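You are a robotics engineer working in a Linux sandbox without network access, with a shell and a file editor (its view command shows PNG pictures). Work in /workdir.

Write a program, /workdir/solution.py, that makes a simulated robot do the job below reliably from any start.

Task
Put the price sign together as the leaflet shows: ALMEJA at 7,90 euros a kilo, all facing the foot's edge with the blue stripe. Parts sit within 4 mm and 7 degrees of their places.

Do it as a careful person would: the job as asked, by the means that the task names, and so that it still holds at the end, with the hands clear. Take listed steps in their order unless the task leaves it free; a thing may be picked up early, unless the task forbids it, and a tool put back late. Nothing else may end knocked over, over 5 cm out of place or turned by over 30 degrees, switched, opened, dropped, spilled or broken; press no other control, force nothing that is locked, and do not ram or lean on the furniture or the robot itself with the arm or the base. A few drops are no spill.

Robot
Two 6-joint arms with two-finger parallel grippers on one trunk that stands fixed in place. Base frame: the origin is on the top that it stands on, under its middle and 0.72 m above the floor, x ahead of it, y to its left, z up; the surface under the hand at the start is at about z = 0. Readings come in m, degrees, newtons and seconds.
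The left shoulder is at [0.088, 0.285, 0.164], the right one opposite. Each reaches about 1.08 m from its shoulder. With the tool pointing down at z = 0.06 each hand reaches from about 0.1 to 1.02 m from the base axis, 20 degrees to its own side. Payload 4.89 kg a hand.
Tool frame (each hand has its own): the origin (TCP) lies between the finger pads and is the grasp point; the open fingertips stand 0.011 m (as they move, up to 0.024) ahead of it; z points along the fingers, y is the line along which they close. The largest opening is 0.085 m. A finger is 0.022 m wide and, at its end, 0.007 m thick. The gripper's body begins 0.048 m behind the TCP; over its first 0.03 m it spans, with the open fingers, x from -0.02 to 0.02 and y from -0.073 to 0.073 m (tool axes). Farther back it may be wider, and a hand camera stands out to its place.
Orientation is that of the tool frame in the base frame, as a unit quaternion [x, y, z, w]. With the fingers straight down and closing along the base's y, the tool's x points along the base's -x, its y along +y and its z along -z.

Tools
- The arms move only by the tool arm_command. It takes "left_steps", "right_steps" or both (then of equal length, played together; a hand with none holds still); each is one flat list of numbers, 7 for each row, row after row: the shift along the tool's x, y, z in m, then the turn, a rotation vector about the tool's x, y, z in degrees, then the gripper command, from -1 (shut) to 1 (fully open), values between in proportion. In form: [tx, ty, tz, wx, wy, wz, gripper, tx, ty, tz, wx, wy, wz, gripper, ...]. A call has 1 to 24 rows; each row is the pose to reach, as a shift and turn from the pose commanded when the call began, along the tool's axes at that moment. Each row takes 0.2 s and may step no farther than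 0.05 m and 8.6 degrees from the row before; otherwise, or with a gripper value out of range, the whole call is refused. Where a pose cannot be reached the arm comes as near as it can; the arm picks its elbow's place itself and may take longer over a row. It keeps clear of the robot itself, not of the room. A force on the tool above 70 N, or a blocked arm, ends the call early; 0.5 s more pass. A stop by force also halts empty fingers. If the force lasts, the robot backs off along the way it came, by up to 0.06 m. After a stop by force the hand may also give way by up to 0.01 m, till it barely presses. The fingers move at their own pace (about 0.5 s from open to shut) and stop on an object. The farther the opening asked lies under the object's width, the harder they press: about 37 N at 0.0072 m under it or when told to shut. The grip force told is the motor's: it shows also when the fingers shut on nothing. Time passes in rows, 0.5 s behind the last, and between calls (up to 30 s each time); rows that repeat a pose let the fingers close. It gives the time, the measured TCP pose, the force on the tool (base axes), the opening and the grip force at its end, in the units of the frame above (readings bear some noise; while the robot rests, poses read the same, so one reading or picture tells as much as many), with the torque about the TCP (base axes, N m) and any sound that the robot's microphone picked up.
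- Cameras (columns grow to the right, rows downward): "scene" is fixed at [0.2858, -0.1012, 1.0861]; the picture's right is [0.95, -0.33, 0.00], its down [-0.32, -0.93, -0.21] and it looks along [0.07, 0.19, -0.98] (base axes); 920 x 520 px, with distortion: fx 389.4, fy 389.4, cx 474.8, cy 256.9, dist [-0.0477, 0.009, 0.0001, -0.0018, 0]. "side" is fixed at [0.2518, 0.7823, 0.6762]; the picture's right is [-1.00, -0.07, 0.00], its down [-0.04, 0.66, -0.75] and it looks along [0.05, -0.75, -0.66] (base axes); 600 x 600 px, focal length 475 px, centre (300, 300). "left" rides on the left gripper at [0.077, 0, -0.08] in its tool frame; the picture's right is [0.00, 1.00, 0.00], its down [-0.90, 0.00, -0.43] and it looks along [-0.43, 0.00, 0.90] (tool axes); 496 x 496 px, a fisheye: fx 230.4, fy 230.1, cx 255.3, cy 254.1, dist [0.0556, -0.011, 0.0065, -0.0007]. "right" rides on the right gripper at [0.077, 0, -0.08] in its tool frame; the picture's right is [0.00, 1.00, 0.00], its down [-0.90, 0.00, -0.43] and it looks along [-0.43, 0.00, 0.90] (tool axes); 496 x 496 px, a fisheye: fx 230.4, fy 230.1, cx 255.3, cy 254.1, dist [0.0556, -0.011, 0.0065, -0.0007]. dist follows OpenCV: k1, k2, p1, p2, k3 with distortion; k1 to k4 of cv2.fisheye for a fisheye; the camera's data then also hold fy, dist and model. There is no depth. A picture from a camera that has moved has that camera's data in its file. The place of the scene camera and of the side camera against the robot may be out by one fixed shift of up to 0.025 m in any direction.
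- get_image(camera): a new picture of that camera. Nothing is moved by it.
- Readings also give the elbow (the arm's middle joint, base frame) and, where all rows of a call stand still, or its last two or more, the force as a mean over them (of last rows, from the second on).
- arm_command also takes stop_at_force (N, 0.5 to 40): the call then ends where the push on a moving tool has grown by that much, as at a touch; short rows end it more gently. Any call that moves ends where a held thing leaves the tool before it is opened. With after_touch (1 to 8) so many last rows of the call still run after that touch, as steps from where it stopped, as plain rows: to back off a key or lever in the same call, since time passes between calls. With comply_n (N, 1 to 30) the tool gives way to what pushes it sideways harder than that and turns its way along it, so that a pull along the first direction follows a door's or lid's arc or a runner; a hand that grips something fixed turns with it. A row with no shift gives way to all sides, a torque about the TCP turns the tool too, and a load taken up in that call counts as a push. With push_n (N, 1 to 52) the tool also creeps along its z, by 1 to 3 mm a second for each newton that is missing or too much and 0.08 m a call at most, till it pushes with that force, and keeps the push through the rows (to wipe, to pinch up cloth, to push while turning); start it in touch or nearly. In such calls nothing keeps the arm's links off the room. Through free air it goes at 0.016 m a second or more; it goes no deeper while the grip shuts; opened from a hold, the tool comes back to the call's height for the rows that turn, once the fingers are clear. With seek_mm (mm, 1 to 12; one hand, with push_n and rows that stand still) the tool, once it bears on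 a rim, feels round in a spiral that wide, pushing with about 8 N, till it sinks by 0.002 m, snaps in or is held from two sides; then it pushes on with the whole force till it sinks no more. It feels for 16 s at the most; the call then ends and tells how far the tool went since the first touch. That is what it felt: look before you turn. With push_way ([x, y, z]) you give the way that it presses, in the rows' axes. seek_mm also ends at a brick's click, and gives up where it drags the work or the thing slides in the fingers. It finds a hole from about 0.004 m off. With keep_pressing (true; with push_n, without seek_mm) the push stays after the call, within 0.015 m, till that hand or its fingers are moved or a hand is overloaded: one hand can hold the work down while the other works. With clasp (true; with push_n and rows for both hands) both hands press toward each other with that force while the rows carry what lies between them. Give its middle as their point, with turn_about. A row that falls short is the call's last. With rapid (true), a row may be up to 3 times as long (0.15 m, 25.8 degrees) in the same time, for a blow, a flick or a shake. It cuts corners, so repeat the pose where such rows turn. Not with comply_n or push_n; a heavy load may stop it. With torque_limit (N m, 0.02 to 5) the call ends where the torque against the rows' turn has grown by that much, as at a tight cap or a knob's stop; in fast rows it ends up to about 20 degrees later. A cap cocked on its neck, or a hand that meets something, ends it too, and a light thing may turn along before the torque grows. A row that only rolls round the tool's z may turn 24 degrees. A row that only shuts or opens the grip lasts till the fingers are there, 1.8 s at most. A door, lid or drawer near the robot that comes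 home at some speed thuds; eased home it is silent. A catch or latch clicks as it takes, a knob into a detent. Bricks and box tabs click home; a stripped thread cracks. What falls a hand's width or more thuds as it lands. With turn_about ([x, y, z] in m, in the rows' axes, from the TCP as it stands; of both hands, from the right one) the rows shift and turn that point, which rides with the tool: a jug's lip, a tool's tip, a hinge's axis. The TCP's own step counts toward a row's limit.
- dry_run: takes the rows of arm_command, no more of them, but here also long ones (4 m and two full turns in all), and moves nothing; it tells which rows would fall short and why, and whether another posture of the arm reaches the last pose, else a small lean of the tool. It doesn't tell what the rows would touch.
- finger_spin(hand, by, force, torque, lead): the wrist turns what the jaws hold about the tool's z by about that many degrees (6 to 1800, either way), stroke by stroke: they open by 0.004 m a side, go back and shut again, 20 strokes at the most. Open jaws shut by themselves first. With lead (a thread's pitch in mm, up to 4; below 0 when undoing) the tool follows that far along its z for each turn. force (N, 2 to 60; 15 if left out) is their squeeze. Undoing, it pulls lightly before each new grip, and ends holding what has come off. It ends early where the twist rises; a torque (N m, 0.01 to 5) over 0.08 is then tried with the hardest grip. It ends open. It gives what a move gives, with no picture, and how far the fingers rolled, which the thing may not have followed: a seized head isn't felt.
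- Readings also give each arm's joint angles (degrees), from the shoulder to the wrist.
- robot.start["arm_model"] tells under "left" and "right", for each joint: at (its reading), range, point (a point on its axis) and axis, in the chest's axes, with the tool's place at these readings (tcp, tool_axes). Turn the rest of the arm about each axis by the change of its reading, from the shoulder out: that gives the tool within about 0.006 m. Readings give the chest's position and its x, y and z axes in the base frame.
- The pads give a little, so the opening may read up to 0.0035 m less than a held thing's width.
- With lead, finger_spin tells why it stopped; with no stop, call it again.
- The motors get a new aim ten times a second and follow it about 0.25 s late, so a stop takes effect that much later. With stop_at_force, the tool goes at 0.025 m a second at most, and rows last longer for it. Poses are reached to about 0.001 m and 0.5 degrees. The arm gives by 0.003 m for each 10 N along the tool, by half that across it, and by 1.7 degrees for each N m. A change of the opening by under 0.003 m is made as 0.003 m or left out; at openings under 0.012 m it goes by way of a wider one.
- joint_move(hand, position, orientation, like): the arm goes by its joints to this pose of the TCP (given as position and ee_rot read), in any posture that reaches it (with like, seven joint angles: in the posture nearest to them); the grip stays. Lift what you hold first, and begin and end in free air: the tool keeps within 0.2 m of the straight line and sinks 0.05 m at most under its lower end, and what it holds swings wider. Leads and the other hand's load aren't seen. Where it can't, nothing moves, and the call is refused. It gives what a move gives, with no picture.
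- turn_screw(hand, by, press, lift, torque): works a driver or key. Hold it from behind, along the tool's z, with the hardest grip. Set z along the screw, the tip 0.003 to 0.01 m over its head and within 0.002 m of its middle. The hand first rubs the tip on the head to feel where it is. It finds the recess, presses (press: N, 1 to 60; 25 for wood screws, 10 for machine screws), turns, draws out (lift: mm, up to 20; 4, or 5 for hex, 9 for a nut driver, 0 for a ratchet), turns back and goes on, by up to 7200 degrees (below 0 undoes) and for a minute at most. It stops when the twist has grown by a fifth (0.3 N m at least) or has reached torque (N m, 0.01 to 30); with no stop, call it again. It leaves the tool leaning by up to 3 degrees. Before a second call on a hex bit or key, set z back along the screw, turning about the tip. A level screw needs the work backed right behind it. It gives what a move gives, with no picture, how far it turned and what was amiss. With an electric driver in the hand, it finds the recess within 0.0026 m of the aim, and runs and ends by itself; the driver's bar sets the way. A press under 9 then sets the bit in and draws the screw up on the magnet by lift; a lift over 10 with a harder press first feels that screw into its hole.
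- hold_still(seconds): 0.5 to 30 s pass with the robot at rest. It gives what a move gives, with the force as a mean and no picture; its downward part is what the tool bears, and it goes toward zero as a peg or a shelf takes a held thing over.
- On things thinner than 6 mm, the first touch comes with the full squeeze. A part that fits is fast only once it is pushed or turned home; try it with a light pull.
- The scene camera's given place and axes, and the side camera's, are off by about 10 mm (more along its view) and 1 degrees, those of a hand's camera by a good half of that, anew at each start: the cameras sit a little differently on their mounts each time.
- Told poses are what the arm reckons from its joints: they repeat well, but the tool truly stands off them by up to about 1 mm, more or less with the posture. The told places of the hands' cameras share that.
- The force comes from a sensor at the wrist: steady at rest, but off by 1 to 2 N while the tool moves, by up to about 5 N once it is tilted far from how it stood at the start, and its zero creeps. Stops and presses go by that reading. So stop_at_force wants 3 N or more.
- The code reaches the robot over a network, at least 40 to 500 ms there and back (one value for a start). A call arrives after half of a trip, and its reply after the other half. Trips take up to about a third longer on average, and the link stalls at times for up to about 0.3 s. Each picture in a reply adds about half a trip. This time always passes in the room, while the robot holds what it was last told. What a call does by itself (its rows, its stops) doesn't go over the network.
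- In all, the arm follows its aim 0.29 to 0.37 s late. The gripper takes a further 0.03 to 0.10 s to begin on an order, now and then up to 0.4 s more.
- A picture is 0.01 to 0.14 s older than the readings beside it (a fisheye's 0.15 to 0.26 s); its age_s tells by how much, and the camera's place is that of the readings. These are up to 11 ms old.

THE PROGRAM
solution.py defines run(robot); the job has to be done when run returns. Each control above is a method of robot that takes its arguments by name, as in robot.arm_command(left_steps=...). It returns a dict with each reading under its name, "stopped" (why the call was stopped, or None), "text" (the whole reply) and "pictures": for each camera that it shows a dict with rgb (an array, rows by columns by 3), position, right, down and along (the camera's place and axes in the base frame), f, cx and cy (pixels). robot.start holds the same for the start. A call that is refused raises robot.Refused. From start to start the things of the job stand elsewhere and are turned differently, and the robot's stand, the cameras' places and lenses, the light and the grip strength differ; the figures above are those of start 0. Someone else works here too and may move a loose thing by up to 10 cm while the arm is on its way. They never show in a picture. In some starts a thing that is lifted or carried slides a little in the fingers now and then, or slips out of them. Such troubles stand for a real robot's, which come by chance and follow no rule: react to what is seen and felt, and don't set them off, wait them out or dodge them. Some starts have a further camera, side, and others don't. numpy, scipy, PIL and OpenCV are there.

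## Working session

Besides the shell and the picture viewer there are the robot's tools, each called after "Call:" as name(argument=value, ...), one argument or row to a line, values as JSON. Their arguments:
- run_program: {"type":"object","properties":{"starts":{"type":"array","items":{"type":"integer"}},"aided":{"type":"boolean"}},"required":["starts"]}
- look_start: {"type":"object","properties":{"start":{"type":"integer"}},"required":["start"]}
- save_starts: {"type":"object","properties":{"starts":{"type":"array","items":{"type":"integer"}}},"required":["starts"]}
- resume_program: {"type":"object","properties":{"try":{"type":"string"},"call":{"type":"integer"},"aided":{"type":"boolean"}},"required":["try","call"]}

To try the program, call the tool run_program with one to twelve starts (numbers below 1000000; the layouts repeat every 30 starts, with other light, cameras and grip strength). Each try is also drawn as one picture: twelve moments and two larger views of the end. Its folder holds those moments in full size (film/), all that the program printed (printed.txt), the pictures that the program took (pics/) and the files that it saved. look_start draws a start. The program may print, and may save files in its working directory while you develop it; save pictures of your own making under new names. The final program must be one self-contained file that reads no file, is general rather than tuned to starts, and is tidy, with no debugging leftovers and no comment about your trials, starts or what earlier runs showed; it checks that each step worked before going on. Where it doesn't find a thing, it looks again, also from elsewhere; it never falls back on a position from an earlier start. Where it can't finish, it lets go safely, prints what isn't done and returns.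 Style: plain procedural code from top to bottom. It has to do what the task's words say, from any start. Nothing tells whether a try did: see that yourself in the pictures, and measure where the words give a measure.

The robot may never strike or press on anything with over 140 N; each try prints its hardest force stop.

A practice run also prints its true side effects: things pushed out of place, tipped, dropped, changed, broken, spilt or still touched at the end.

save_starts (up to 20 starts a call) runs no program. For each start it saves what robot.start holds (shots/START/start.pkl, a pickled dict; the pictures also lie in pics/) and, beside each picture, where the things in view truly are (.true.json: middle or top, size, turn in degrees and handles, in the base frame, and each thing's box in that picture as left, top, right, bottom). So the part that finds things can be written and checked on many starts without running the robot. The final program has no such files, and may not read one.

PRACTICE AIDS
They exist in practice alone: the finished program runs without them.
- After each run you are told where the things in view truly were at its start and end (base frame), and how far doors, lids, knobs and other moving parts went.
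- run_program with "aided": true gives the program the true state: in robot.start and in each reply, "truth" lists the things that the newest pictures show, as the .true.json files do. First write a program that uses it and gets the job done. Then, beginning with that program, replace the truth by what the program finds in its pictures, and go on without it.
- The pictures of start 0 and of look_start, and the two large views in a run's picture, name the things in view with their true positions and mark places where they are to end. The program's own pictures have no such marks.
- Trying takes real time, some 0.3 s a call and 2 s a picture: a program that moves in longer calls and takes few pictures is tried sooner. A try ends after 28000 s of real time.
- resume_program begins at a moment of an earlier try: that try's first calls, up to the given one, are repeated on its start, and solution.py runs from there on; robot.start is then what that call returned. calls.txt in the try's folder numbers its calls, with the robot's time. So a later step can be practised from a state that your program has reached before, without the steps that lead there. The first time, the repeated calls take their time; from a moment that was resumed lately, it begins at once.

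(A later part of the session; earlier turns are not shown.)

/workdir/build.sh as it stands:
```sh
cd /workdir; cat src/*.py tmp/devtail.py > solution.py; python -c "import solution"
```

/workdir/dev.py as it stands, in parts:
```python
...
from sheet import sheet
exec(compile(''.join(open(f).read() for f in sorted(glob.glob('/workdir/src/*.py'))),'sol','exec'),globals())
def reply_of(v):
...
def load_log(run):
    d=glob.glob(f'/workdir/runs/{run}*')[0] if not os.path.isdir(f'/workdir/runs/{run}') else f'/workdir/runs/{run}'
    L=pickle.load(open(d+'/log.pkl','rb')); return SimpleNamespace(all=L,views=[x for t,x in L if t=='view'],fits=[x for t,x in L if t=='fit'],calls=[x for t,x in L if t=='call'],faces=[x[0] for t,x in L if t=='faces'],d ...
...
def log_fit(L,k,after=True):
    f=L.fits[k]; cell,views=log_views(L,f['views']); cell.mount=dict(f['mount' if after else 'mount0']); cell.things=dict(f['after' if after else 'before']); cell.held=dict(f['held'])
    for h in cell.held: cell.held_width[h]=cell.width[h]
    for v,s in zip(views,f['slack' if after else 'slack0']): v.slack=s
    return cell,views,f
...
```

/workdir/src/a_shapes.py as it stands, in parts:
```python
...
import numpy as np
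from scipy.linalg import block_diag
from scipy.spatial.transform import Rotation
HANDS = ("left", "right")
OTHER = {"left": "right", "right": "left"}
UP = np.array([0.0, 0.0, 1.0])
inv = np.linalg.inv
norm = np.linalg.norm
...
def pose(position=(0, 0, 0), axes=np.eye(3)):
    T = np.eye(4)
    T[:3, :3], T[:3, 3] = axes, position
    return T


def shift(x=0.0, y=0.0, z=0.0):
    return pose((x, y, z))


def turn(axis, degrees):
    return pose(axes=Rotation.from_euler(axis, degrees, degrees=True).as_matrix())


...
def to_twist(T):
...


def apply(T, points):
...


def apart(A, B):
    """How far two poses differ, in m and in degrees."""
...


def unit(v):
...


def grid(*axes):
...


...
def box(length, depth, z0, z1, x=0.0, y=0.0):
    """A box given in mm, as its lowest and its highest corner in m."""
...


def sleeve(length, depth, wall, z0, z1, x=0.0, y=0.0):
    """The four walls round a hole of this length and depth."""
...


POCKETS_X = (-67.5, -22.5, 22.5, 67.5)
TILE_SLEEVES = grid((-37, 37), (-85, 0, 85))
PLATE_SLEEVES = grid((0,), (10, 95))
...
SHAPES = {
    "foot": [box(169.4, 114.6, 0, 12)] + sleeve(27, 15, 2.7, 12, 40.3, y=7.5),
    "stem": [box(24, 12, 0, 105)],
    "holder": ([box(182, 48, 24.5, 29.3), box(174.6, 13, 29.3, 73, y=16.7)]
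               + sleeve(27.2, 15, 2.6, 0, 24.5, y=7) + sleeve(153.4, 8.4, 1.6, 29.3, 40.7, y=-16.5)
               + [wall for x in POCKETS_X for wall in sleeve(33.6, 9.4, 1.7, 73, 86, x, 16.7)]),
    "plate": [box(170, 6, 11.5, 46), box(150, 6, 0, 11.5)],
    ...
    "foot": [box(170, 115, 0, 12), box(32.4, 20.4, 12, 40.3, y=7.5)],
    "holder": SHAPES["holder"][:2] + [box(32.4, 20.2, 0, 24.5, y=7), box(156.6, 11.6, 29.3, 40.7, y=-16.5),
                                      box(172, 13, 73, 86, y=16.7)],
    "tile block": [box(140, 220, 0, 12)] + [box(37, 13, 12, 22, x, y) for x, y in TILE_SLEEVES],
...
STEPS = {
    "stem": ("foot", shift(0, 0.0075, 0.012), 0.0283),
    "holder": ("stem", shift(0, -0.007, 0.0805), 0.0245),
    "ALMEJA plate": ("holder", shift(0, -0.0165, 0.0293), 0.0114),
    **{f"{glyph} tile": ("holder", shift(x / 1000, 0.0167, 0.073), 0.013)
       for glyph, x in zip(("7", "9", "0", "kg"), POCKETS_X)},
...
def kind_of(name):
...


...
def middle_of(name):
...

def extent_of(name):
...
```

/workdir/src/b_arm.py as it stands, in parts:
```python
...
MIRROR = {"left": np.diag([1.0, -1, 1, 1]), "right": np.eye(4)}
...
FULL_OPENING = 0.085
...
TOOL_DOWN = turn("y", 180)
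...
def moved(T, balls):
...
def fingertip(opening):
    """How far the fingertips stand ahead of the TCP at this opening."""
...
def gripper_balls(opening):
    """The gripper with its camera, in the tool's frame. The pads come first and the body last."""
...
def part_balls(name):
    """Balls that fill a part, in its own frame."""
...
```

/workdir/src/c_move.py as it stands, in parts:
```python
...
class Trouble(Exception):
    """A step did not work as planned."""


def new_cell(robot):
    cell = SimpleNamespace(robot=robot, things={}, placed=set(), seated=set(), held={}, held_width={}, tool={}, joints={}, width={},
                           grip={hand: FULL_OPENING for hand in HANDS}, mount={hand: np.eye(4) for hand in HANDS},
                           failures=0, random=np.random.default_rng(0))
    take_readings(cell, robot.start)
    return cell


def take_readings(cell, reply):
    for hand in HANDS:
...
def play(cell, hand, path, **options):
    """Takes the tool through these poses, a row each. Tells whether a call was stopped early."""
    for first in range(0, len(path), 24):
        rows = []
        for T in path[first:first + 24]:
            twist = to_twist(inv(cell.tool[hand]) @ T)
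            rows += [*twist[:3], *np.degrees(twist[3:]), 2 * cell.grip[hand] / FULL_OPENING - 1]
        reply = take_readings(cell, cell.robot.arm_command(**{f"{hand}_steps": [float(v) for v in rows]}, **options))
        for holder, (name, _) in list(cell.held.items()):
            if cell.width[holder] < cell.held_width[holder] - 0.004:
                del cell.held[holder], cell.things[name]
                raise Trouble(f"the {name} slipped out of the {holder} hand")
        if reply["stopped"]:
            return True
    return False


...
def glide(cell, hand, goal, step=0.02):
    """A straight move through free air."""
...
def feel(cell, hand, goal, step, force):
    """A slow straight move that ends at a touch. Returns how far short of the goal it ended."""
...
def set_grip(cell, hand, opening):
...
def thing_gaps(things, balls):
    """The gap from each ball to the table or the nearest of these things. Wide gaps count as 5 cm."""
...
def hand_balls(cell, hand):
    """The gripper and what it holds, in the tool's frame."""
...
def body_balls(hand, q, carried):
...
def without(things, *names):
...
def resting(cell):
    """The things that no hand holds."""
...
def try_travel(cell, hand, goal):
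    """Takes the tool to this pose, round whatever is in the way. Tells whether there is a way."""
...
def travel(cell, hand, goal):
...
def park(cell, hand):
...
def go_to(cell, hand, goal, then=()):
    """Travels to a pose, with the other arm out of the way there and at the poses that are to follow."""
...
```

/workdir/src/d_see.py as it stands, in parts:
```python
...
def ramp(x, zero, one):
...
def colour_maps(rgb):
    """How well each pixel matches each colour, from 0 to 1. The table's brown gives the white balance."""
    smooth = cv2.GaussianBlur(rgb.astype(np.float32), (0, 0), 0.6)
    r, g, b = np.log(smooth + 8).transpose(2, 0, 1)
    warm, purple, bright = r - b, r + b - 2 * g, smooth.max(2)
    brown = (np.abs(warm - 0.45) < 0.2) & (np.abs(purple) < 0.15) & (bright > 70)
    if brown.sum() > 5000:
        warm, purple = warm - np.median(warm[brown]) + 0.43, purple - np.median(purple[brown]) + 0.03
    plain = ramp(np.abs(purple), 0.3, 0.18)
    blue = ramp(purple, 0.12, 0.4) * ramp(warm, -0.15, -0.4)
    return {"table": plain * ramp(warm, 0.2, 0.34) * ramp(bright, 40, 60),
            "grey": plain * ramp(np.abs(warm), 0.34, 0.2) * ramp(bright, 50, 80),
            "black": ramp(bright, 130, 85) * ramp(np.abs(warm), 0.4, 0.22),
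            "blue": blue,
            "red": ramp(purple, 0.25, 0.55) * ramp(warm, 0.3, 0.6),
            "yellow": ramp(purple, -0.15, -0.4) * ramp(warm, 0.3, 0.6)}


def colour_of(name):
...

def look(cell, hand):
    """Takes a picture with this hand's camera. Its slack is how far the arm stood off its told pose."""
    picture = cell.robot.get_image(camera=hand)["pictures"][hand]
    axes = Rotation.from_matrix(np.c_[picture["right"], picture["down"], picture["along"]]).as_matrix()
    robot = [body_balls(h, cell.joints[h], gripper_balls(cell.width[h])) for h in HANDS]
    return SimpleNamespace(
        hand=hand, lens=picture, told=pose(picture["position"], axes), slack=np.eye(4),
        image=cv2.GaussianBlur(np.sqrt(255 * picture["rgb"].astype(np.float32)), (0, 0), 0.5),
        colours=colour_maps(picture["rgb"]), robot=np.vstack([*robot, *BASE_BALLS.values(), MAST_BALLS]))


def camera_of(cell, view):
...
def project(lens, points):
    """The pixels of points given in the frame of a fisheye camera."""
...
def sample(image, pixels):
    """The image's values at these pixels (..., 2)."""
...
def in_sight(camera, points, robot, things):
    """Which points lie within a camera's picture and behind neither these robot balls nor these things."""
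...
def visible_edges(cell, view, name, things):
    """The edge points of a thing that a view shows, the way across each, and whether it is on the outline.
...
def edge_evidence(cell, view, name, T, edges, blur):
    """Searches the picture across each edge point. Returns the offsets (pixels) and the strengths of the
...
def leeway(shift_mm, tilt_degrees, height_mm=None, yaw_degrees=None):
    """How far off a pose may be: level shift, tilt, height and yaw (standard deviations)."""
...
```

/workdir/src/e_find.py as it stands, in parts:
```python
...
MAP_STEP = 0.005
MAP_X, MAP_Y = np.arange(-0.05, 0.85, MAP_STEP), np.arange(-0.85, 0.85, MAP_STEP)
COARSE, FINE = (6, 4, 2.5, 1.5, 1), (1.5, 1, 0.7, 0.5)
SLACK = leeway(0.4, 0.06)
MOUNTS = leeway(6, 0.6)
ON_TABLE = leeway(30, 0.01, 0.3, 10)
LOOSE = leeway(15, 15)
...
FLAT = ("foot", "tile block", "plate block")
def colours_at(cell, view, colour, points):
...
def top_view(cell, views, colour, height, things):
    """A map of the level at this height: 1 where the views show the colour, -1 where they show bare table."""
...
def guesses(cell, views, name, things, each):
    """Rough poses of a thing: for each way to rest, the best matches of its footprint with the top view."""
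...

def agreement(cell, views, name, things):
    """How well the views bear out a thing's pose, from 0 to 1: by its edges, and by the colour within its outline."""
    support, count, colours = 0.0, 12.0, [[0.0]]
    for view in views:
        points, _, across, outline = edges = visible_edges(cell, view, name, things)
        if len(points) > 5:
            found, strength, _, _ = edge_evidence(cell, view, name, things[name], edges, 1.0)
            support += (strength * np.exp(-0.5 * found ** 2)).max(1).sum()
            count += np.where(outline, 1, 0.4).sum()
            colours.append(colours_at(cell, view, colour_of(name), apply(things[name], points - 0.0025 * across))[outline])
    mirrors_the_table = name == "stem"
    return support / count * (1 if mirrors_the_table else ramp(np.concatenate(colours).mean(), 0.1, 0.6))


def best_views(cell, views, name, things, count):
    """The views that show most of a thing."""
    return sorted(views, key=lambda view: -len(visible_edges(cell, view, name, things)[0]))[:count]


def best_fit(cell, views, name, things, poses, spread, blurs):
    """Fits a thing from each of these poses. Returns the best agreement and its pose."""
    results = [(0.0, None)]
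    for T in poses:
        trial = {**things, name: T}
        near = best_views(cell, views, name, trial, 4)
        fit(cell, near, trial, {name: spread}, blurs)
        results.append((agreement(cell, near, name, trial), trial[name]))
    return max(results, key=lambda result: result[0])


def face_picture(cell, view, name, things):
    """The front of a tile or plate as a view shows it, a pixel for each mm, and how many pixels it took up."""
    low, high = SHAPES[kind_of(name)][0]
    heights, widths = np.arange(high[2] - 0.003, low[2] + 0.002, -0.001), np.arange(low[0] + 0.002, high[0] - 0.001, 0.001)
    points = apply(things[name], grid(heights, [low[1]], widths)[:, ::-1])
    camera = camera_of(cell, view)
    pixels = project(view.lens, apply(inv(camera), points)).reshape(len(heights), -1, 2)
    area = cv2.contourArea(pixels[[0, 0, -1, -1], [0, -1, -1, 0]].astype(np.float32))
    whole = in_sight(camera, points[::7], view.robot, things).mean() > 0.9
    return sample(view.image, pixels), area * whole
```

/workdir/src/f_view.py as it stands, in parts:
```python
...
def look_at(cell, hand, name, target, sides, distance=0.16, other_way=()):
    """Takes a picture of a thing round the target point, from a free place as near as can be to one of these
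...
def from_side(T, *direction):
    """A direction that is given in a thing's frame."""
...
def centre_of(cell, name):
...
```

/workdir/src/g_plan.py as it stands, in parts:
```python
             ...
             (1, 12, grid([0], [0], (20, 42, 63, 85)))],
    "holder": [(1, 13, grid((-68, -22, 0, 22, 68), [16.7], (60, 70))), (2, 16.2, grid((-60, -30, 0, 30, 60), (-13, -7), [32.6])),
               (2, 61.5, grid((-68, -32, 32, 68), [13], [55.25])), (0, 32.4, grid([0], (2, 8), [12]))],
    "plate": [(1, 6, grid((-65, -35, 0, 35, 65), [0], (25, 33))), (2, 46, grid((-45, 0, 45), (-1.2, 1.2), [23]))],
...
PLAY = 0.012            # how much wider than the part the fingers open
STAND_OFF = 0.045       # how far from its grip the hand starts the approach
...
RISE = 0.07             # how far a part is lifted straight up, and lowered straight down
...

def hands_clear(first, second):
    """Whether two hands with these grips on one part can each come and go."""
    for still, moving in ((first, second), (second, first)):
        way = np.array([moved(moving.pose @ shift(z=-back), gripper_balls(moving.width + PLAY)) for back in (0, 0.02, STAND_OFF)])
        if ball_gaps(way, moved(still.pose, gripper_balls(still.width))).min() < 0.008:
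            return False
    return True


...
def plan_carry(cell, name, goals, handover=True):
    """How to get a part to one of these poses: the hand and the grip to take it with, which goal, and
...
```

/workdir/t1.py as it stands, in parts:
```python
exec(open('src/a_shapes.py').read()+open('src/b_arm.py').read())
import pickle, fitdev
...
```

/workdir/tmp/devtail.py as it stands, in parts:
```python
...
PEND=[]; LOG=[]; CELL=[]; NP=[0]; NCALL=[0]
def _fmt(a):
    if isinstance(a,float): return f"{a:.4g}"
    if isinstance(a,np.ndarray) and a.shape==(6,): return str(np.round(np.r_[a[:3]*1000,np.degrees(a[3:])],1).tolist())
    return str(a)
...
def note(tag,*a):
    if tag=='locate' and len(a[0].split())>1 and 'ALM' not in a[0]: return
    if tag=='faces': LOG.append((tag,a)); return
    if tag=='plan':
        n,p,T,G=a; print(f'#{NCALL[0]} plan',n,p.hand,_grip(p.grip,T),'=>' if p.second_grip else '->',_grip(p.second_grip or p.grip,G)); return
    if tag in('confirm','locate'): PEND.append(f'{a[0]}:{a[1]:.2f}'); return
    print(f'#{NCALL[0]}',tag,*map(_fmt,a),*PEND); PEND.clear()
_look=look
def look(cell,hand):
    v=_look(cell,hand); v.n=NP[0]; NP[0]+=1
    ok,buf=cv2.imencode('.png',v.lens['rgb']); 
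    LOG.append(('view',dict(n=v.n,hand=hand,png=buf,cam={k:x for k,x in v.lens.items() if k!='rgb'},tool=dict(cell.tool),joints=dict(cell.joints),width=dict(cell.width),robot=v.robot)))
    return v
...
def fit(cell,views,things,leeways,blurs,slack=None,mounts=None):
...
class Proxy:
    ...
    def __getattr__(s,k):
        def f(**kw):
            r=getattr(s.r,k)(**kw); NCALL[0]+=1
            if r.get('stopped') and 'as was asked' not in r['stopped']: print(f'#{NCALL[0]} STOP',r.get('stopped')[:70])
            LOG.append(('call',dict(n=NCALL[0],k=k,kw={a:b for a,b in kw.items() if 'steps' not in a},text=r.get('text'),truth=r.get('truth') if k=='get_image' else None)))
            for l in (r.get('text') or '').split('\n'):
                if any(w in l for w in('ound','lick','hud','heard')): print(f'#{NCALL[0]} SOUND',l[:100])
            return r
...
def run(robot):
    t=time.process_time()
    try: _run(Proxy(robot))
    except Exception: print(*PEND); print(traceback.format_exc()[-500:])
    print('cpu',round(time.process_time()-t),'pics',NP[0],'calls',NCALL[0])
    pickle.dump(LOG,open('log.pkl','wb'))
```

```bash
cd /workdir && python - <<'E'
def sub(p,*pairs):
    p='/workdir/src/'+p; s=open(p).read()
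    for a,b in pairs:
        assert a in s,(p,a); s=s.replace(a,b)
    open(p,'w').write(s)
sub('a_shapes.py',
('''    "holder": ([box(182, 48, 24.5, 29.3), box(174.6, 13, 29.3, 73, y=16.7)]
               + sleeve(27.2, 15, 2.6, 0, 24.5, y=7) + sleeve(153.4, 8.4, 1.6, 29.3, 40.7, y=-16.5)
               + [wall for x in POCKETS_X for wall in sleeve(33.6, 9.4, 1.7, 73, 86, x, 16.7)]),''',
'''    "holder": ([box(182, 48, 24, 29.6), box(174.6, 12.8, 29.6, 73.6, y=16.7)]
               + sleeve(27.2, 15, 2.6, 0, 24, y=7.3) + sleeve(153.4, 9.2, 1.6, 29.6, 41.4, y=-17)
               + [wall for x in POCKETS_X for wall in sleeve(33.6, 9.4, 1.7, 73.6, 86, x, 16.7)]),'''),
('[box(32.4, 20.2, 0, 24.5, y=7), box(156.6, 11.6, 29.3, 40.7, y=-16.5),','[box(32.4, 20.2, 0, 24, y=7.3), box(156.6, 12.4, 29.6, 41.4, y=-17),'),
('box(172, 13, 73, 86, y=16.7)','box(172, 12.8, 73.6, 86, y=16.7)'),
('y=7.5)','y=7.3)'),('box(169.4, 114.6, 0, 12)','box(169.6, 114.4, 0, 11.8)'),('sleeve(27, 15, 2.7, 12, 40.3','sleeve(27, 15, 2.7, 11.8, 40.3'),
('shift(0, 0.0075, 0.012), 0.0283','shift(0, 0.0073, 0.012), 0.028'),
('shift(0, -0.007, 0.0805), 0.0245','shift(0, -0.0073, 0.081), 0.024'),
('shift(0, -0.0165, 0.0293), 0.0114','shift(0, -0.017, 0.030), 0.012'),
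('0.0167, 0.073), 0.013','0.0167, 0.074), 0.012'))
sub('g_plan.py',('(2, 16.2, grid((-60, -30, 0, 30, 60), (-13, -7), [32.6]))','(2, 17.6, grid((-60, -30, 0, 30, 60), (-13, -7), [32.8]))'),
('(2, 61.5, grid((-68, -32, 32, 68), [13], [55.25]))','(2, 62, grid((-68, -32, 32, 68), [13], [55]))'))
sub('c_move.py',
('''    """A step did not work as planned."""
''','''    """A step did not work as planned."""


class Lost(Trouble):
    """A thing is not where it was thought to be."""
'''),
('''    cell = SimpleNamespace(robot=robot, things={}, placed=set(), seated=set(), held={}, held_width={}, tool={}, joints={}, width={},
                           grip={hand: FULL_OPENING for hand in HANDS}, mount={hand: np.eye(4) for hand in HANDS},
                           failures=0, random=np.random.default_rng(0))''',
'''    cell = SimpleNamespace(
        robot=robot, tool={}, joints={}, width={},      # the readings of each hand
        grip=dict.fromkeys(HANDS, FULL_OPENING),        # the opening asked of each hand
        mount=dict.fromkeys(HANDS, np.eye(4)),          # how each camera sits off its told place
        held={}, held_width={},                         # a hand's part with its pose in the tool's frame; its width
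        things={},                                      # the pose of each thing
        seated=set(), faced=set(),                      # parts in their places; parts whose front is known
        overview=[], failures=0, random=np.random.default_rng(0))'''),
('''                del cell.held[holder], cell.things[name]
                raise Trouble(f"the {name} slipped out of the {holder} hand")''','''                del cell.held[holder]
                raise Lost(f"the {name} slipped out of the {holder} hand")'''))
sub('d_see.py',
('''def look(cell, hand):
    """Takes a picture with this hand's camera. Its slack is how far the arm stood off its told pose."""''',
'''def look(cell, hand, at_held=True):
    """Takes a picture with this hand's camera. Its slack is how far the arm stood off its told pose.
    Held parts that are not looked at count as part of the robot."""'''),
('''    robot = [body_balls(h, cell.joints[h], gripper_balls(cell.width[h])) for h in HANDS]''',
'''    robot = [body_balls(h, cell.joints[h], gripper_balls(cell.width[h]) if at_held else hand_balls(cell, h)) for h in HANDS]'''),
('''    blue = ramp(purple, 0.12, 0.4) * ramp(warm, -0.15, -0.4)
''',''),('"blue": blue,','"blue": ramp(purple, 0.12, 0.4) * ramp(warm, -0.15, -0.4),'))
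p='/workdir/src/e_find.py'; s=open(p).read()
i=s.index("def agreement"); j=s.index("def best_views")
s=s[:i]+'''def agreement(cell, views, name, things):
    """How well the views bear out a thing's pose, from 0 to 1, by its edges and by the colour within its outline:
    on the whole, and for the direction in which it is borne out least. Also how many edge points are in sight."""
    supported, possible, colours = np.zeros((3, 3)), np.zeros((3, 3)), [[0.0]]
    for view in views:
        points, _, across, outline = edges = visible_edges(cell, view, name, things)
        if len(points) > 5:
            found, strength, by_thing, _ = edge_evidence(cell, view, name, things[name], edges, 1.0)
            ways = unit(by_thing[:, :3])
            supported += ways.T * (strength * np.exp(-0.5 * found ** 2)).max(1) @ ways
            possible += ways.T * np.where(outline, 1, 0.4) @ ways
            colours.append(colours_at(cell, view, colour_of(name), apply(things[name], points - 0.0025 * across))[outline])
    mirrors_the_table = name == "stem"
    colour = 1 if mirrors_the_table else ramp(np.concatenate(colours).mean(), 0.1, 0.6)
    whole = np.trace(supported) / (np.trace(possible) + 12)
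    least = eigh(supported + 3 * whole * np.eye(3), possible + 3 * np.eye(3))[0][0]
    return SimpleNamespace(whole=colour * whole, least=colour * least, points=np.trace(possible))


'''+s[j:]
s=s.replace("results.append((agreement(cell, near, name, trial), trial[name]))","results.append((agreement(cell, near, name, trial).whole, trial[name]))")
s=s[:s.index("def face_picture")].rstrip()+"\n"
open(p,'w').write(s)
sub('a_shapes.py',("import block_diag","import block_diag, eigh"))
E
cat > src/h_survey.py <<'E'


# ---------------------------------------------------------------- taking stock

SURVEY = ((0.44, -0.33, 70), (0.30, -0.04, 0), (0.27, -0.12, -100), (0.42, -0.36, -55))     # the right tool's x, y, yaw
SURVEY_HEIGHT = 0.32
FOUND = 0.35            # the agreement from which a thing counts as seen
SNUG = leeway(1.5, 2)
IN_SLEEVE = leeway(1.5, 5, 1, 2)
IN_SEAT = leeway(1, 0.5, 0.7, 1.5)


def look_over_table(cell):
    """Pictures of the whole table from above, by both hands. After a failure they are taken from other places."""
    cell.overview = []
    for hand in HANDS[::-1]:
        park(cell, OTHER[hand])
        for x, y, yaw in SURVEY + cell.random.uniform(-1, 1, (4, 3)) * [0.03, 0.05, 25] * (cell.failures > 1):
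            T = shift(x, y, SURVEY_HEIGHT + 0.06 * (hand in cell.held)) @ turn("z", yaw) @ TOOL_DOWN
            if try_travel(cell, hand, MIRROR[hand] @ T @ MIRROR[hand]):
                cell.overview.append(look(cell, hand, at_held=False))
    park(cell, HANDS[0])


def locate(cell, name, poses, spread, blurs, needed=FOUND):
    """Notes a thing at the best of these poses if the overview bears that out. Tells whether it does."""
    score, T = best_fit(cell, cell.overview, name, resting(cell), poses, spread, blurs)
    note("locate", name, score, len(poses))
    if score > needed:
        cell.things[name] = T
    return score > needed


def search(cell, name, also=()):
    """Looks for a thing all over the table, and at these poses."""
    kind = kind_of(name)
    poses = guesses(cell, cell.overview, name, resting(cell), 1 if kind == "holder" else 3) + list(also)
    return locate(cell, name, poses, ON_TABLE if kind in FLAT else LOOSE, (20, 12, 8) * (kind == "leaflet") + COARSE)


def place_of(cell, name):
    """Where a part belongs, given where the part that takes it truly is."""
    parent, place, _ = STEPS[name]
    T = cell.things[parent] @ place
    return pose(T[:3, 3], cell.things["foot"][:3, :3]) if parent == "stem" else T


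def sits_well(cell, name):
    distance, angle = apart(place_of(cell, name) @ pose(middle_of(name)), cell.things[name] @ pose(middle_of(name)))
    return distance < 0.0035 and angle < 5


def survey(cell):
    """Finds all things anew, and which of the parts that were set in still sit in their places."""
    look_over_table(cell)
    before, were_seated = dict(cell.things), cell.seated
    in_hand = {name: before[name] for name, _ in cell.held.values()}
    if not before:
        rough = {}
        for name in FLAT:
            rough[name] = guesses(cell, cell.overview, name, rough, 1)[0]
        fit(cell, cell.overview, rough, dict.fromkeys(FLAT, ON_TABLE), COARSE, SLACK, MOUNTS)
    cell.things, cell.seated, cell.faced = dict(in_hand), {"foot"}, cell.faced & {*in_hand, *were_seated}
    for name in (*FLAT, "leaflet"):
        if not search(cell, name, [before[name]] if name in before else []):
            cell.things, cell.seated = before, were_seated
            raise Lost(f"the {name} is not to be seen")

    for name, (parent, _, _) in STEPS.items():
        if name in were_seated and parent in cell.seated:
            carried_along = cell.things["foot"] @ inv(before["foot"]) @ before[name]
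            hidden = name == "stem" and "holder" in were_seated
            if locate(cell, name, [carried_along], IN_SEAT, (2.5, *FINE), 0.15 if name == "stem" else 0.25) or hidden:
                cell.things.setdefault(name, carried_along)
                cell.seated |= {name} if sits_well(cell, name) else set()
    cell.faced &= set(cell.things)

    if "holder" not in cell.things:
        search(cell, "holder")
    for block, sleeves, floor in (("plate block", PLATE_SLEEVES, 10), ("tile block", TILE_SLEEVES, 12)):
        for index, (x, y) in enumerate(sleeves):
            T = cell.things[block] @ shift(x / 1000, y / 1000, floor / 1000)
            names = ("yellow plate", "ALMEJA plate") if block == "plate block" else ("kg tile", f"unread {index} tile")
            any(locate(cell, name, [T], IN_SLEEVE, (2.5, *FINE), 0.3) for name in names if name not in cell.things)
    for name in ("yellow plate", "stem", "ALMEJA plate"):
        if name not in cell.things:
            search(cell, name)


def calibrate(cell):
    """Close looks from several sides, with the overview, tell how the cameras sit on the hands."""
    views = list(cell.overview)
    for hand in HANDS:
        park(cell, OTHER[hand])
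        for side in (-1, 1):
            views.append(look_at(cell, hand, "foot", centre_of(cell, "foot"), [(side, 0, 1.2)]))
    leeways = {name: leeway(5, 0.01, 0.5, 3) if name in FLAT else SNUG for name in without(cell.things, "leaflet")}
    fit(cell, views, cell.things, leeways, (4, 2.5, *FINE), SLACK, MOUNTS)


# ---------------------------------------------------------------- reading the print

# The strokes of the figures on the black tiles, in mm from the top left of the face.
FIGURES = {
    "0": [[(19, 8), (11, 11), (8, 24), (11, 37), (19, 40), (27, 37), (30, 24), (27, 11), (19, 8)]],
    "9": [[(29, 22), (18, 27), (9, 24), (8, 14), (18, 8), (27, 12), (30, 24), (27, 36), (18, 40), (9, 36)]],
    "4": [[(25, 41), (25, 8), (6, 32), (33, 32)]],
    "7": [[(5, 12), (21, 12), (12, 31)], [(30, 28), (29, 35)]],
    "2": [[(6, 15), (10, 11), (17, 11), (19, 17), (6, 31), (20, 31)], [(30, 28), (29, 35)]],
}


def face_picture(cell, view, name, T):
    """The front of a tile or plate at this pose, a pixel for each mm, or None if the view does not show it well."""
    low, high = SHAPES[kind_of(name)][0]
    heights, widths = np.arange(high[2] - 0.003, low[2] + 0.002, -0.001), np.arange(low[0] + 0.002, high[0] - 0.001, 0.001)
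    points = apply(T, grid(heights, [low[1]], widths)[:, ::-1])
    camera = camera_of(cell, view)
    pixels = project(view.lens, apply(inv(camera), points)).reshape(len(heights), -1, 2)
    area = cv2.contourArea(pixels[[0, 0, -1, -1], [0, -1, -1, 0]].astype(np.float32))
    shown = in_sight(camera, points[::7], view.robot, without(cell.things, name)).mean()
    return sample(view.image, pixels)[..., 1] if area > 0.25 * len(points) and shown > 0.8 else None


def figure_on(picture):
    """The figure that a tile's face shows, or None if that is not clear."""
    likeness = {}
    for figure, strokes in FIGURES.items():
        drawn = cv2.polylines(np.zeros_like(picture), [np.array(stroke) for stroke in strokes], False, 1, 6)
        likeness[figure] = cv2.matchTemplate(picture, cv2.GaussianBlur(drawn, (0, 0), 1.5)[3:-3, 2:-2], cv2.TM_CCOEFF_NORMED).max()
    second, best = sorted(likeness, key=likeness.get)[-2:]
    note("figure", best, float(likeness[best]), second, float(likeness[second]))
    return best if likeness[best] > max(0.65, likeness[second] + 0.04) else None


def facing(T, point):
    """A tile's or plate's pose, turned round if need be so that its front is toward this point."""
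    return T if apply(inv(T), point)[1] < 0 else T @ turn("z", 180)


def read_face(cell, view, name):
    """Notes which face of a tile or plate bears its print, and names a black tile by its figure."""
    T = facing(cell.things[name], camera_of(cell, view)[:3, 3])
    picture = face_picture(cell, view, name, T)
    if picture is None:
        return
    printed = np.ptp(np.percentile(picture[5:-5, 5:-5], (10, 90))) > 35
    note("print", name, float(np.ptp(np.percentile(picture[5:-5, 5:-5], (10, 90)))))
    cell.things[name] = T if printed else T @ turn("z", 180)
    cell.faced.add(name)
    figure = figure_on(picture) if printed and name.startswith("unread") else None
    if figure is not None and f"{figure} tile" not in cell.things:
        cell.things[f"{figure} tile"] = cell.things.pop(name)
        cell.faced.add(f"{figure} tile")


def look_at_print(cell, name):
    """Looks at the face of a tile or plate that should bear its print, and reads all of that kind in sight."""
    if name not in cell.faced:
        cell.things[name] = facing(cell.things[name], 0.2 * UP)
    target = centre_of(cell, name)
    hand = "left" if target[1] > 0 else "right"
    park(cell, OTHER[hand])
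    view = look_at(cell, hand, name, target, [from_side(cell.things[name], 0, -1, 0) + 0.9 * UP], 0.18)
    alike = [other for other in cell.things if kind_of(other) == kind_of(name) and other not in cell.seated]
    refit(cell, [view], dict.fromkeys(alike, leeway(1.5, 2, 0.7)), (2.5, *FINE))
    confirm(cell, [view], name)
    for other in alike:
        if other not in cell.faced or other.startswith("unread"):
            read_face(cell, view, other)


def find_part(cell, name):
    """Makes sure that a part's pose is known, with its front the right way round."""
    if colour_of(name) == "black":
        unread = [other for other in cell.things if other.startswith("unread")]
        for other in 2 * sorted(unread, key=lambda other: cell.things[other][0, 3]):
            if name not in cell.things and other in cell.things:
                look_at_print(cell, other)
    if name not in cell.things and not (kind_of(name) == "tile" and search(cell, name)):
        raise Lost(f"the {name} is not to be seen")
    if kind_of(name) in ("tile", "plate") and name not in cell.faced:
        look_at_print(cell, name)
        if name not in cell.faced:
            raise Trouble(f"the face of the {name} is not to be seen")
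E
cat > src/i_do.py <<'E'


# ---------------------------------------------------------------- keeping track

IN_HAND = leeway(5, 8)


def refit(cell, views, leeways, blurs):
    """Fits things to these views, and keeps what is known of the holds in step."""
    fit(cell, views, cell.things, leeways, blurs, SLACK)
    for hand, (name, _) in cell.held.items():
        cell.held[hand] = name, inv(cell.tool[hand]) @ cell.things[name]


def confirm(cell, views, name):
    seen = agreement(cell, views, name, cell.things)
    note("confirm", name, seen.whole, seen.least)
    if seen.whole < 0.18 or seen.least < 0.12:
        raise Lost(f"the {name} is not where it should be")


def check_surroundings(cell, views):
    """Makes sure that none of the large things in sight has been moved."""
    for name in {*FLAT, "holder"} & set(resting(cell)):
        scene = dict(cell.things)
        fit(cell, views, scene, {name: SNUG}, (4, 2.5, 1.5, 1))
        seen = agreement(cell, views, name, scene)
        if seen.points > 80:
            note("around", name, seen.whole, seen.least)
        if seen.points > 80 and seen.whole < 0.15:
            raise Lost(f"the {name} has been moved")


def track_held(cell, views, hand):
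    """Finds how a part sits in the fingers, where it may have slid or turned."""
    name, in_tool = cell.held[hand]
    refit(cell, views, {name: IN_HAND}, (4, 2.5, *FINE))
    seen = agreement(cell, views, name, cell.things)
    if seen.least < 0.4:
        pads = shift(z=fingertip(cell.width[hand]) - 0.008)
        slides = [cell.tool[hand] @ pads @ shift(x, 0, z) @ turn("y", angle) @ inv(pads) @ in_tool
                  for x, z, angle in grid((-0.009, 0, 0.009), (-0.009, 0, 0.009), (-36, -18, 0, 18, 36))]
        score, T = best_fit(cell, views, name, cell.things, slides, IN_HAND, COARSE)
        if score > seen.whole + 0.05:
            cell.things[name] = T
            refit(cell, views, {name: IN_HAND}, FINE)
    note("held", name, to_twist(cell.held[hand][1] @ inv(in_tool)))
    confirm(cell, views, name)


def track_sign(cell, views, part=None):
    """Fits the sign as far as it is built, with the part that is on its way in."""
    before = cell.things["foot"]
    fit(cell, views, cell.things, {"foot": leeway(2, 0.01, 0.3, 1)}, (4, 2.5, *FINE), SLACK)
    for name in cell.seated - {"foot"}:
        cell.things[name] = cell.things["foot"] @ inv(before) @ cell.things[name]
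    leeways = {**dict.fromkeys(cell.seated, IN_SEAT), "foot": leeway(0.5, 0.01, 0.3, 0.3)}
    refit(cell, views, {**leeways, **({part: SNUG} if part else {})}, (2.5, *FINE))
    confirm(cell, views, "holder" if "holder" in cell.seated else "foot")


# ---------------------------------------------------------------- handling

STEM_TURNS = [pose(middle_of("stem")) @ turn("x", over) @ turn("z", about) @ pose(-middle_of("stem"))
              for over, about in grid((0, 180), (0, 180))]


def close_on(cell, hand, name, grip):
    """From the stand-off, goes in and shuts the fingers on a part."""
    tool = cell.things[name] @ grip.pose
    glide(cell, hand, tool @ shift(z=-STAND_OFF))
    short = feel(cell, hand, tool, 0.005, 5)
    if short < 0.003:
        set_grip(cell, hand, 0)
        note("closed", name, short, cell.width[hand], grip.width)
        if -0.0035 < cell.width[hand] - grip.width < 0.003:
            cell.held_width[hand] = cell.width[hand]
            return
    set_grip(cell, hand, max(grip.width, cell.width[hand] * (short < 0.003)) + PLAY)
    glide(cell, hand, tool @ shift(z=-STAND_OFF))
    raise Lost(f"the {hand} hand did not get the {name}")


def let_go(cell, hand):
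    """Opens the fingers and backs away."""
    del cell.held[hand]
    set_grip(cell, hand, cell.held_width[hand] + PLAY)
    glide(cell, hand, cell.tool[hand] @ shift(z=-STAND_OFF), 0.012)


def pick_up(cell, hand, name, grip):
    tool = cell.things[name] @ grip.pose
    set_grip(cell, hand, grip.width + PLAY)
    go_to(cell, hand, tool @ shift(z=-STAND_OFF), [tool, shift(z=RISE) @ tool])
    views = [look(cell, hand)]
    refit(cell, views, {name: leeway(1.5, 2, 0.7)}, (2.5, *FINE))
    confirm(cell, views, name)
    check_surroundings(cell, views)
    close_on(cell, hand, name, grip)
    cell.held[hand] = name, inv(grip.pose)
    if feel(cell, hand, shift(z=0.02) @ cell.tool[hand], 0.004, 15) > 0.004:
        let_go(cell, hand)
        raise Lost(f"the {name} does not come free")
    glide(cell, hand, shift(z=RISE - 0.02) @ cell.tool[hand])


def hand_over(cell, giver, name, plan):
    """The other hand takes the part in the air."""
    taker, grip = OTHER[giver], plan.second_grip
    go_to(cell, giver, plan.meeting @ plan.grip.pose)
    set_grip(cell, taker, grip.width + PLAY)
    travel(cell, taker, plan.meeting @ grip.pose @ shift(z=-STAND_OFF))
    track_held(cell, [look(cell, hand) for hand in HANDS], giver)
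    if not hands_clear(SimpleNamespace(pose=inv(cell.held[giver][1]), width=plan.grip.width), grip, 0.004):
        raise Trouble(f"the {name} has slid in the fingers")
    close_on(cell, taker, name, grip)
    cell.held[taker] = name, inv(cell.tool[taker]) @ cell.things[name]
    let_go(cell, giver)
    park(cell, giver)


def fetch(cell, name, goals, handover=True):
    """Gets a part into a hand, in a grip that suits one of these poses. Returns the hand and that pose's index."""
    plan = plan_carry(cell, name, goals, handover)
    if plan is None:
        raise Lost(f"there is no free grip on the {name}")
    note("plan", name, plan, cell.things[name], goals[plan.goal])
    if plan.hand not in cell.held:
        pick_up(cell, plan.hand, name, plan.grip)
    if plan.second_grip is None:
        return plan.hand, plan.goal
    hand_over(cell, plan.hand, name, plan)
    return OTHER[plan.hand], plan.goal


def set_aside(cell, name):
    """Sets a part down, turned as it is, on a bare patch of the table away from where it is now."""
    bare = top_view(cell, cell.overview, "grey", 0.002, resting(cell)) < -0.4
    room = cv2.distanceTransform(bare.astype(np.uint8), cv2.DIST_L2, 5) * MAP_STEP
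    spots = grid(MAP_X[::6], MAP_Y[::6], [0])[room[::6, ::6].ravel() > norm(extent_of(name)) / 2 + 0.01]
    spots = spots[np.argsort(norm(spots - centre_of(cell, name), axis=1))][:24:3]
    balls = moved(cell.things[name], part_balls(name))
    underneath = centre_of(cell, name) * [1, 1, 0] + UP * (balls[:, 2] - balls[:, 3]).min()
    goals = [pose(spot - underneath) @ cell.things[name] for spot in spots]
    hand, goal = fetch(cell, name, goals, handover=False)
    tool = goals[goal] @ inv(cell.held[hand][1])
    go_to(cell, hand, shift(z=RISE) @ tool, [tool])
    feel(cell, hand, shift(z=-0.006) @ tool, 0.004, 4)
    let_go(cell, hand)


def put_in(cell, hand, name):
    """Brings the held part over its place, lines it up under the other hand's eye, and sets it in."""
    parent, _, depth = STEPS[name]
    watcher = OTHER[hand]

    def over_place(height):
        return place_of(cell, name) @ shift(z=height) @ inv(cell.held[hand][1])

    way = [over_place(0), over_place(RISE), over_place(0) @ shift(z=-STAND_OFF)]
    go_to(cell, hand, way[1], way)
    mouth = apply(place_of(cell, name), 0.015 * UP)
    sides = [[from_side(cell.things["foot"], x, y, 0.7) for y in (-1, 1)] for x in (-0.6, 0.6)]
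    views = [look_at(cell, watcher, parent, mouth, sides[0], 0.18, way), look(cell, hand)]
    track_held(cell, views, hand)
    track_sign(cell, views, name)
    check_surroundings(cell, views)
    note("high", name, to_twist(inv(place_of(cell, name)) @ cell.things[name]))
    distance, angle = apart(way[0], over_place(0))
    if distance > 0.01 or angle > 7:
        raise Trouble(f"the {name} has slid in the fingers")

    glide(cell, hand, over_place(RISE))
    try:
        if feel(cell, hand, over_place(depth + 0.007), 0.005, 4) > 0.003:
            raise Trouble(f"the {name} met something above its place")
        views = [look(cell, watcher), look_at(cell, watcher, parent, mouth, sides[1], 0.18, way), look(cell, hand)]
        track_held(cell, views, hand)
        track_sign(cell, views, name)
        note("low", name, to_twist(inv(place_of(cell, name)) @ cell.things[name]))
        glide(cell, hand, over_place(depth + 0.005))
        short = feel(cell, hand, over_place(-0.003), 0.002, 4)
        note("in", name, short, to_twist(inv(place_of(cell, name)) @ cell.things[name]))
        if short > 0.006:
            raise Trouble(f"the {name} did not go in")
    except Trouble:
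        if hand in cell.held:
            glide(cell, hand, shift(z=way[1][2, 3] - cell.tool[hand][2, 3]) @ cell.tool[hand], 0.01)
        raise
    let_go(cell, hand)
    cell.seated.add(name)
    views = [look(cell, watcher), look(cell, hand)]
    track_sign(cell, views, name)
    confirm(cell, views, name)
    note("done", name, to_twist(inv(place_of(cell, name)) @ cell.things[name]))
    if not sits_well(cell, name):
        raise Lost(f"the {name} does not sit well")


def holder_covers_stem(cell):
    if "holder" not in cell.things or "stem" not in resting(cell):
        return "holder" in cell.things and not cell.held
    lifted = np.array([moved(shift(z=up) @ cell.things["stem"], part_balls("stem")) for up in np.linspace(0.01, RISE, 5)])
    return thing_gaps({"holder": cell.things["holder"]}, lifted).min() < 0.003


def assemble(cell, name):
    turns = STEM_TURNS if name == "stem" else [np.eye(4)]
    goals = [place_of(cell, name) @ T for T in turns]
    if name == "stem" and not cell.held and "holder" in cell.things:
        if "stem" not in cell.things or holder_covers_stem(cell) or plan_carry(cell, name, goals) is None:
            set_aside(cell, "holder")
            survey(cell)
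    find_part(cell, name)
    hand, goal = fetch(cell, name, goals)
    cell.held[hand] = name, cell.held[hand][1] @ inv(turns[goal])
    cell.things[name] = cell.tool[hand] @ cell.held[hand][1]
    put_in(cell, hand, name)


def check_sign(cell):
    """A last look at the whole sign from the front."""
    front = from_side(cell.things["foot"], 0, -1, 0.7)
    hand = "left" if centre_of(cell, "foot")[1] + 0.2 * front[1] > 0 else "right"
    park(cell, OTHER[hand])
    views = [look_at(cell, hand, "holder", centre_of(cell, "holder") + 0.02 * UP, [front], 0.22)]
    track_sign(cell, views)
    for name in STEPS:
        if name != "stem":
            confirm(cell, views, name)
        note("final", name, to_twist(inv(place_of(cell, name)) @ cell.things[name]))
        if not sits_well(cell, name):
            raise Lost(f"the {name} does not sit well")


# ---------------------------------------------------------------- the job

def build_sign(cell):
    """Goes through the steps, and takes stock again when one fails. Tells whether the sign is done."""
    calibrated, lost, failures_in_all = False, True, 0
    while cell.failures < 6 and failures_in_all < 16:
        try:
            if lost:
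                survey(cell)
                lost = False
            if not calibrated:
                calibrate(cell)
                calibrated = True
            missing = [name for name in STEPS if name not in cell.seated]
            if not missing:
                check_sign(cell)
                return True
            assemble(cell, missing[0])
            cell.failures = 0
        except (Trouble, cell.robot.Refused) as trouble:
            note("TROUBLE")
            print(f"Trying again: {trouble}.")
            cell.failures, failures_in_all = cell.failures + 1, failures_in_all + 1
            lost = lost or isinstance(trouble, Lost) or cell.failures % 3 == 0
    return False


def withdraw(cell, hand):
    """Puts down what the hand still holds, and parks it."""
    try:
        if hand in cell.held:
            set_aside(cell, cell.held[hand][0])
        park(cell, hand)
    except (Trouble, cell.robot.Refused) as trouble:
        print(f"The {hand} hand is not parked: {trouble}.")


def run(robot):
    cell = new_cell(robot)
    for hand in HANDS:
        glide(cell, hand, shift(z=max(0, SURVEY_HEIGHT + 0.02 - cell.tool[hand][2, 3])) @ cell.tool[hand])
    done = build_sign(cell)
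    for hand in sorted(HANDS, key=lambda hand: hand not in cell.held):
        withdraw(cell, hand)
    missing = [name for name in STEPS if name not in cell.seated]
    print("The sign is put together." if done else f"Not done: {', '.join(missing) or 'the last check of the sign'}.")
E
python - <<'E'
def sub(p,*pairs):
    p='/workdir/'+p; s=open(p).read()
    for a,b in pairs:
        assert a in s,(p,a); s=s.replace(a,b)
    open(p,'w').write(s)
sub('src/g_plan.py',("def hands_clear(first, second):","def hands_clear(first, second, margin=0.009):"),(".min() < 0.008:\n            return False",".min() < margin:\n            return False"))
sub('src/i_do.py',('''    if "holder" not in cell.things or "stem" not in resting(cell):
        return "holder" in cell.things and not cell.held
''',''))
sub('tmp/devtail.py',("    if tag in('confirm','locate'): PEND.append(f'{a[0]}:{a[1]:.2f}'); return","""    LOG.append(('note',(NCALL[0],tag,a)))
    if tag=='locate': PEND.append(f'{a[0]}:{a[1]:.2f}'); return
    if tag in('confirm','around'): PEND.append(f'{"~"*(tag=="around")}{a[0]}:{a[1]:.2f}/{a[2]:.2f}'); return"""),
("def look(cell,hand):\n    v=_look(cell,hand)","def look(cell,hand,**k):\n    v=_look(cell,hand,**k)"),
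("    print(f'#{NCALL[0]}',tag","    out(f'#{NCALL[0]}',tag"),("n,p,T,G=a; print(","n,p,T,G=a; out("),
("def _fmt(a):","""OUT=[]; _print=print
def out(*a): OUT.append(' '.join(map(str,a)))
def print(*a): out(*a); _print(*a)
def _fmt(a):"""),
("    pickle.dump(LOG,open('log.pkl','wb'))","    pickle.dump(LOG,open('log.pkl','wb')); open('notes.txt','w').write('\\n'.join(OUT)+'\\n')"),
("    LOG.append(('note',(NCALL[0],tag,a)))","    LOG.append(('note',(NCALL[0],tag,a)))"),
("            if r.get('stopped') and 'as was asked' not in r['stopped']: print(","            if r.get('stopped') and 'as was asked' not in r['stopped']: print("))
E
sh build.sh && cat > s14.py <<'E'
from dev import *
import dev
dev.note=lambda *a: print(*[round(x,2) if isinstance(x,float) else x for x in a],end=' | ')
for r in ('009','010','011'):
    L=load_log(r); cell,views,f=log_fit(L,2)
    for n in list(cell.things):
        if kind_of(n)=='tile': read_face(cell,views[0],n)
    print()
E
OMP_NUM_THREADS=1 python s14.py
```

```text
print unread 0 tile 130.78 | figure 0 0.89 9 0.74 | print kg tile 99.95 | print unread 2 tile 148.61 | figure 2 0.91 7 0.76 | print unread 3 tile 139.48 | figure 4 0.78 9 0.57 | print unread 4 tile 119.17 | figure 7 0.91 2 0.82 | print unread 5 tile 106.31 | figure 9 0.88 0 0.75 | 
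print unread 0 tile 130.33 | figure 0 0.88 9 0.74 | print kg tile 102.22 | print unread 2 tile 154.94 | figure 2 0.91 7 0.76 | print unread 3 tile 142.66 | figure 4 0.78 9 0.58 | print unread 4 tile 122.23 | figure 7 0.91 2 0.82 | print unread 5 tile 108.62 | figure 9 0.88 0 0.76 | 
print unread 0 tile 130.48 | figure 0 0.9 9 0.75 | print kg tile 102.97 | print unread 2 tile 153.69 | figure 2 0.91 7 0.76 | print unread 3 tile 143.55 | figure 4 0.78 9 0.57 | print unread 4 tile 121.31 | figure 7 0.91 2 0.82 | print unread 5 tile 107.1 | figure 9 0.88 0 0.76 | 
```

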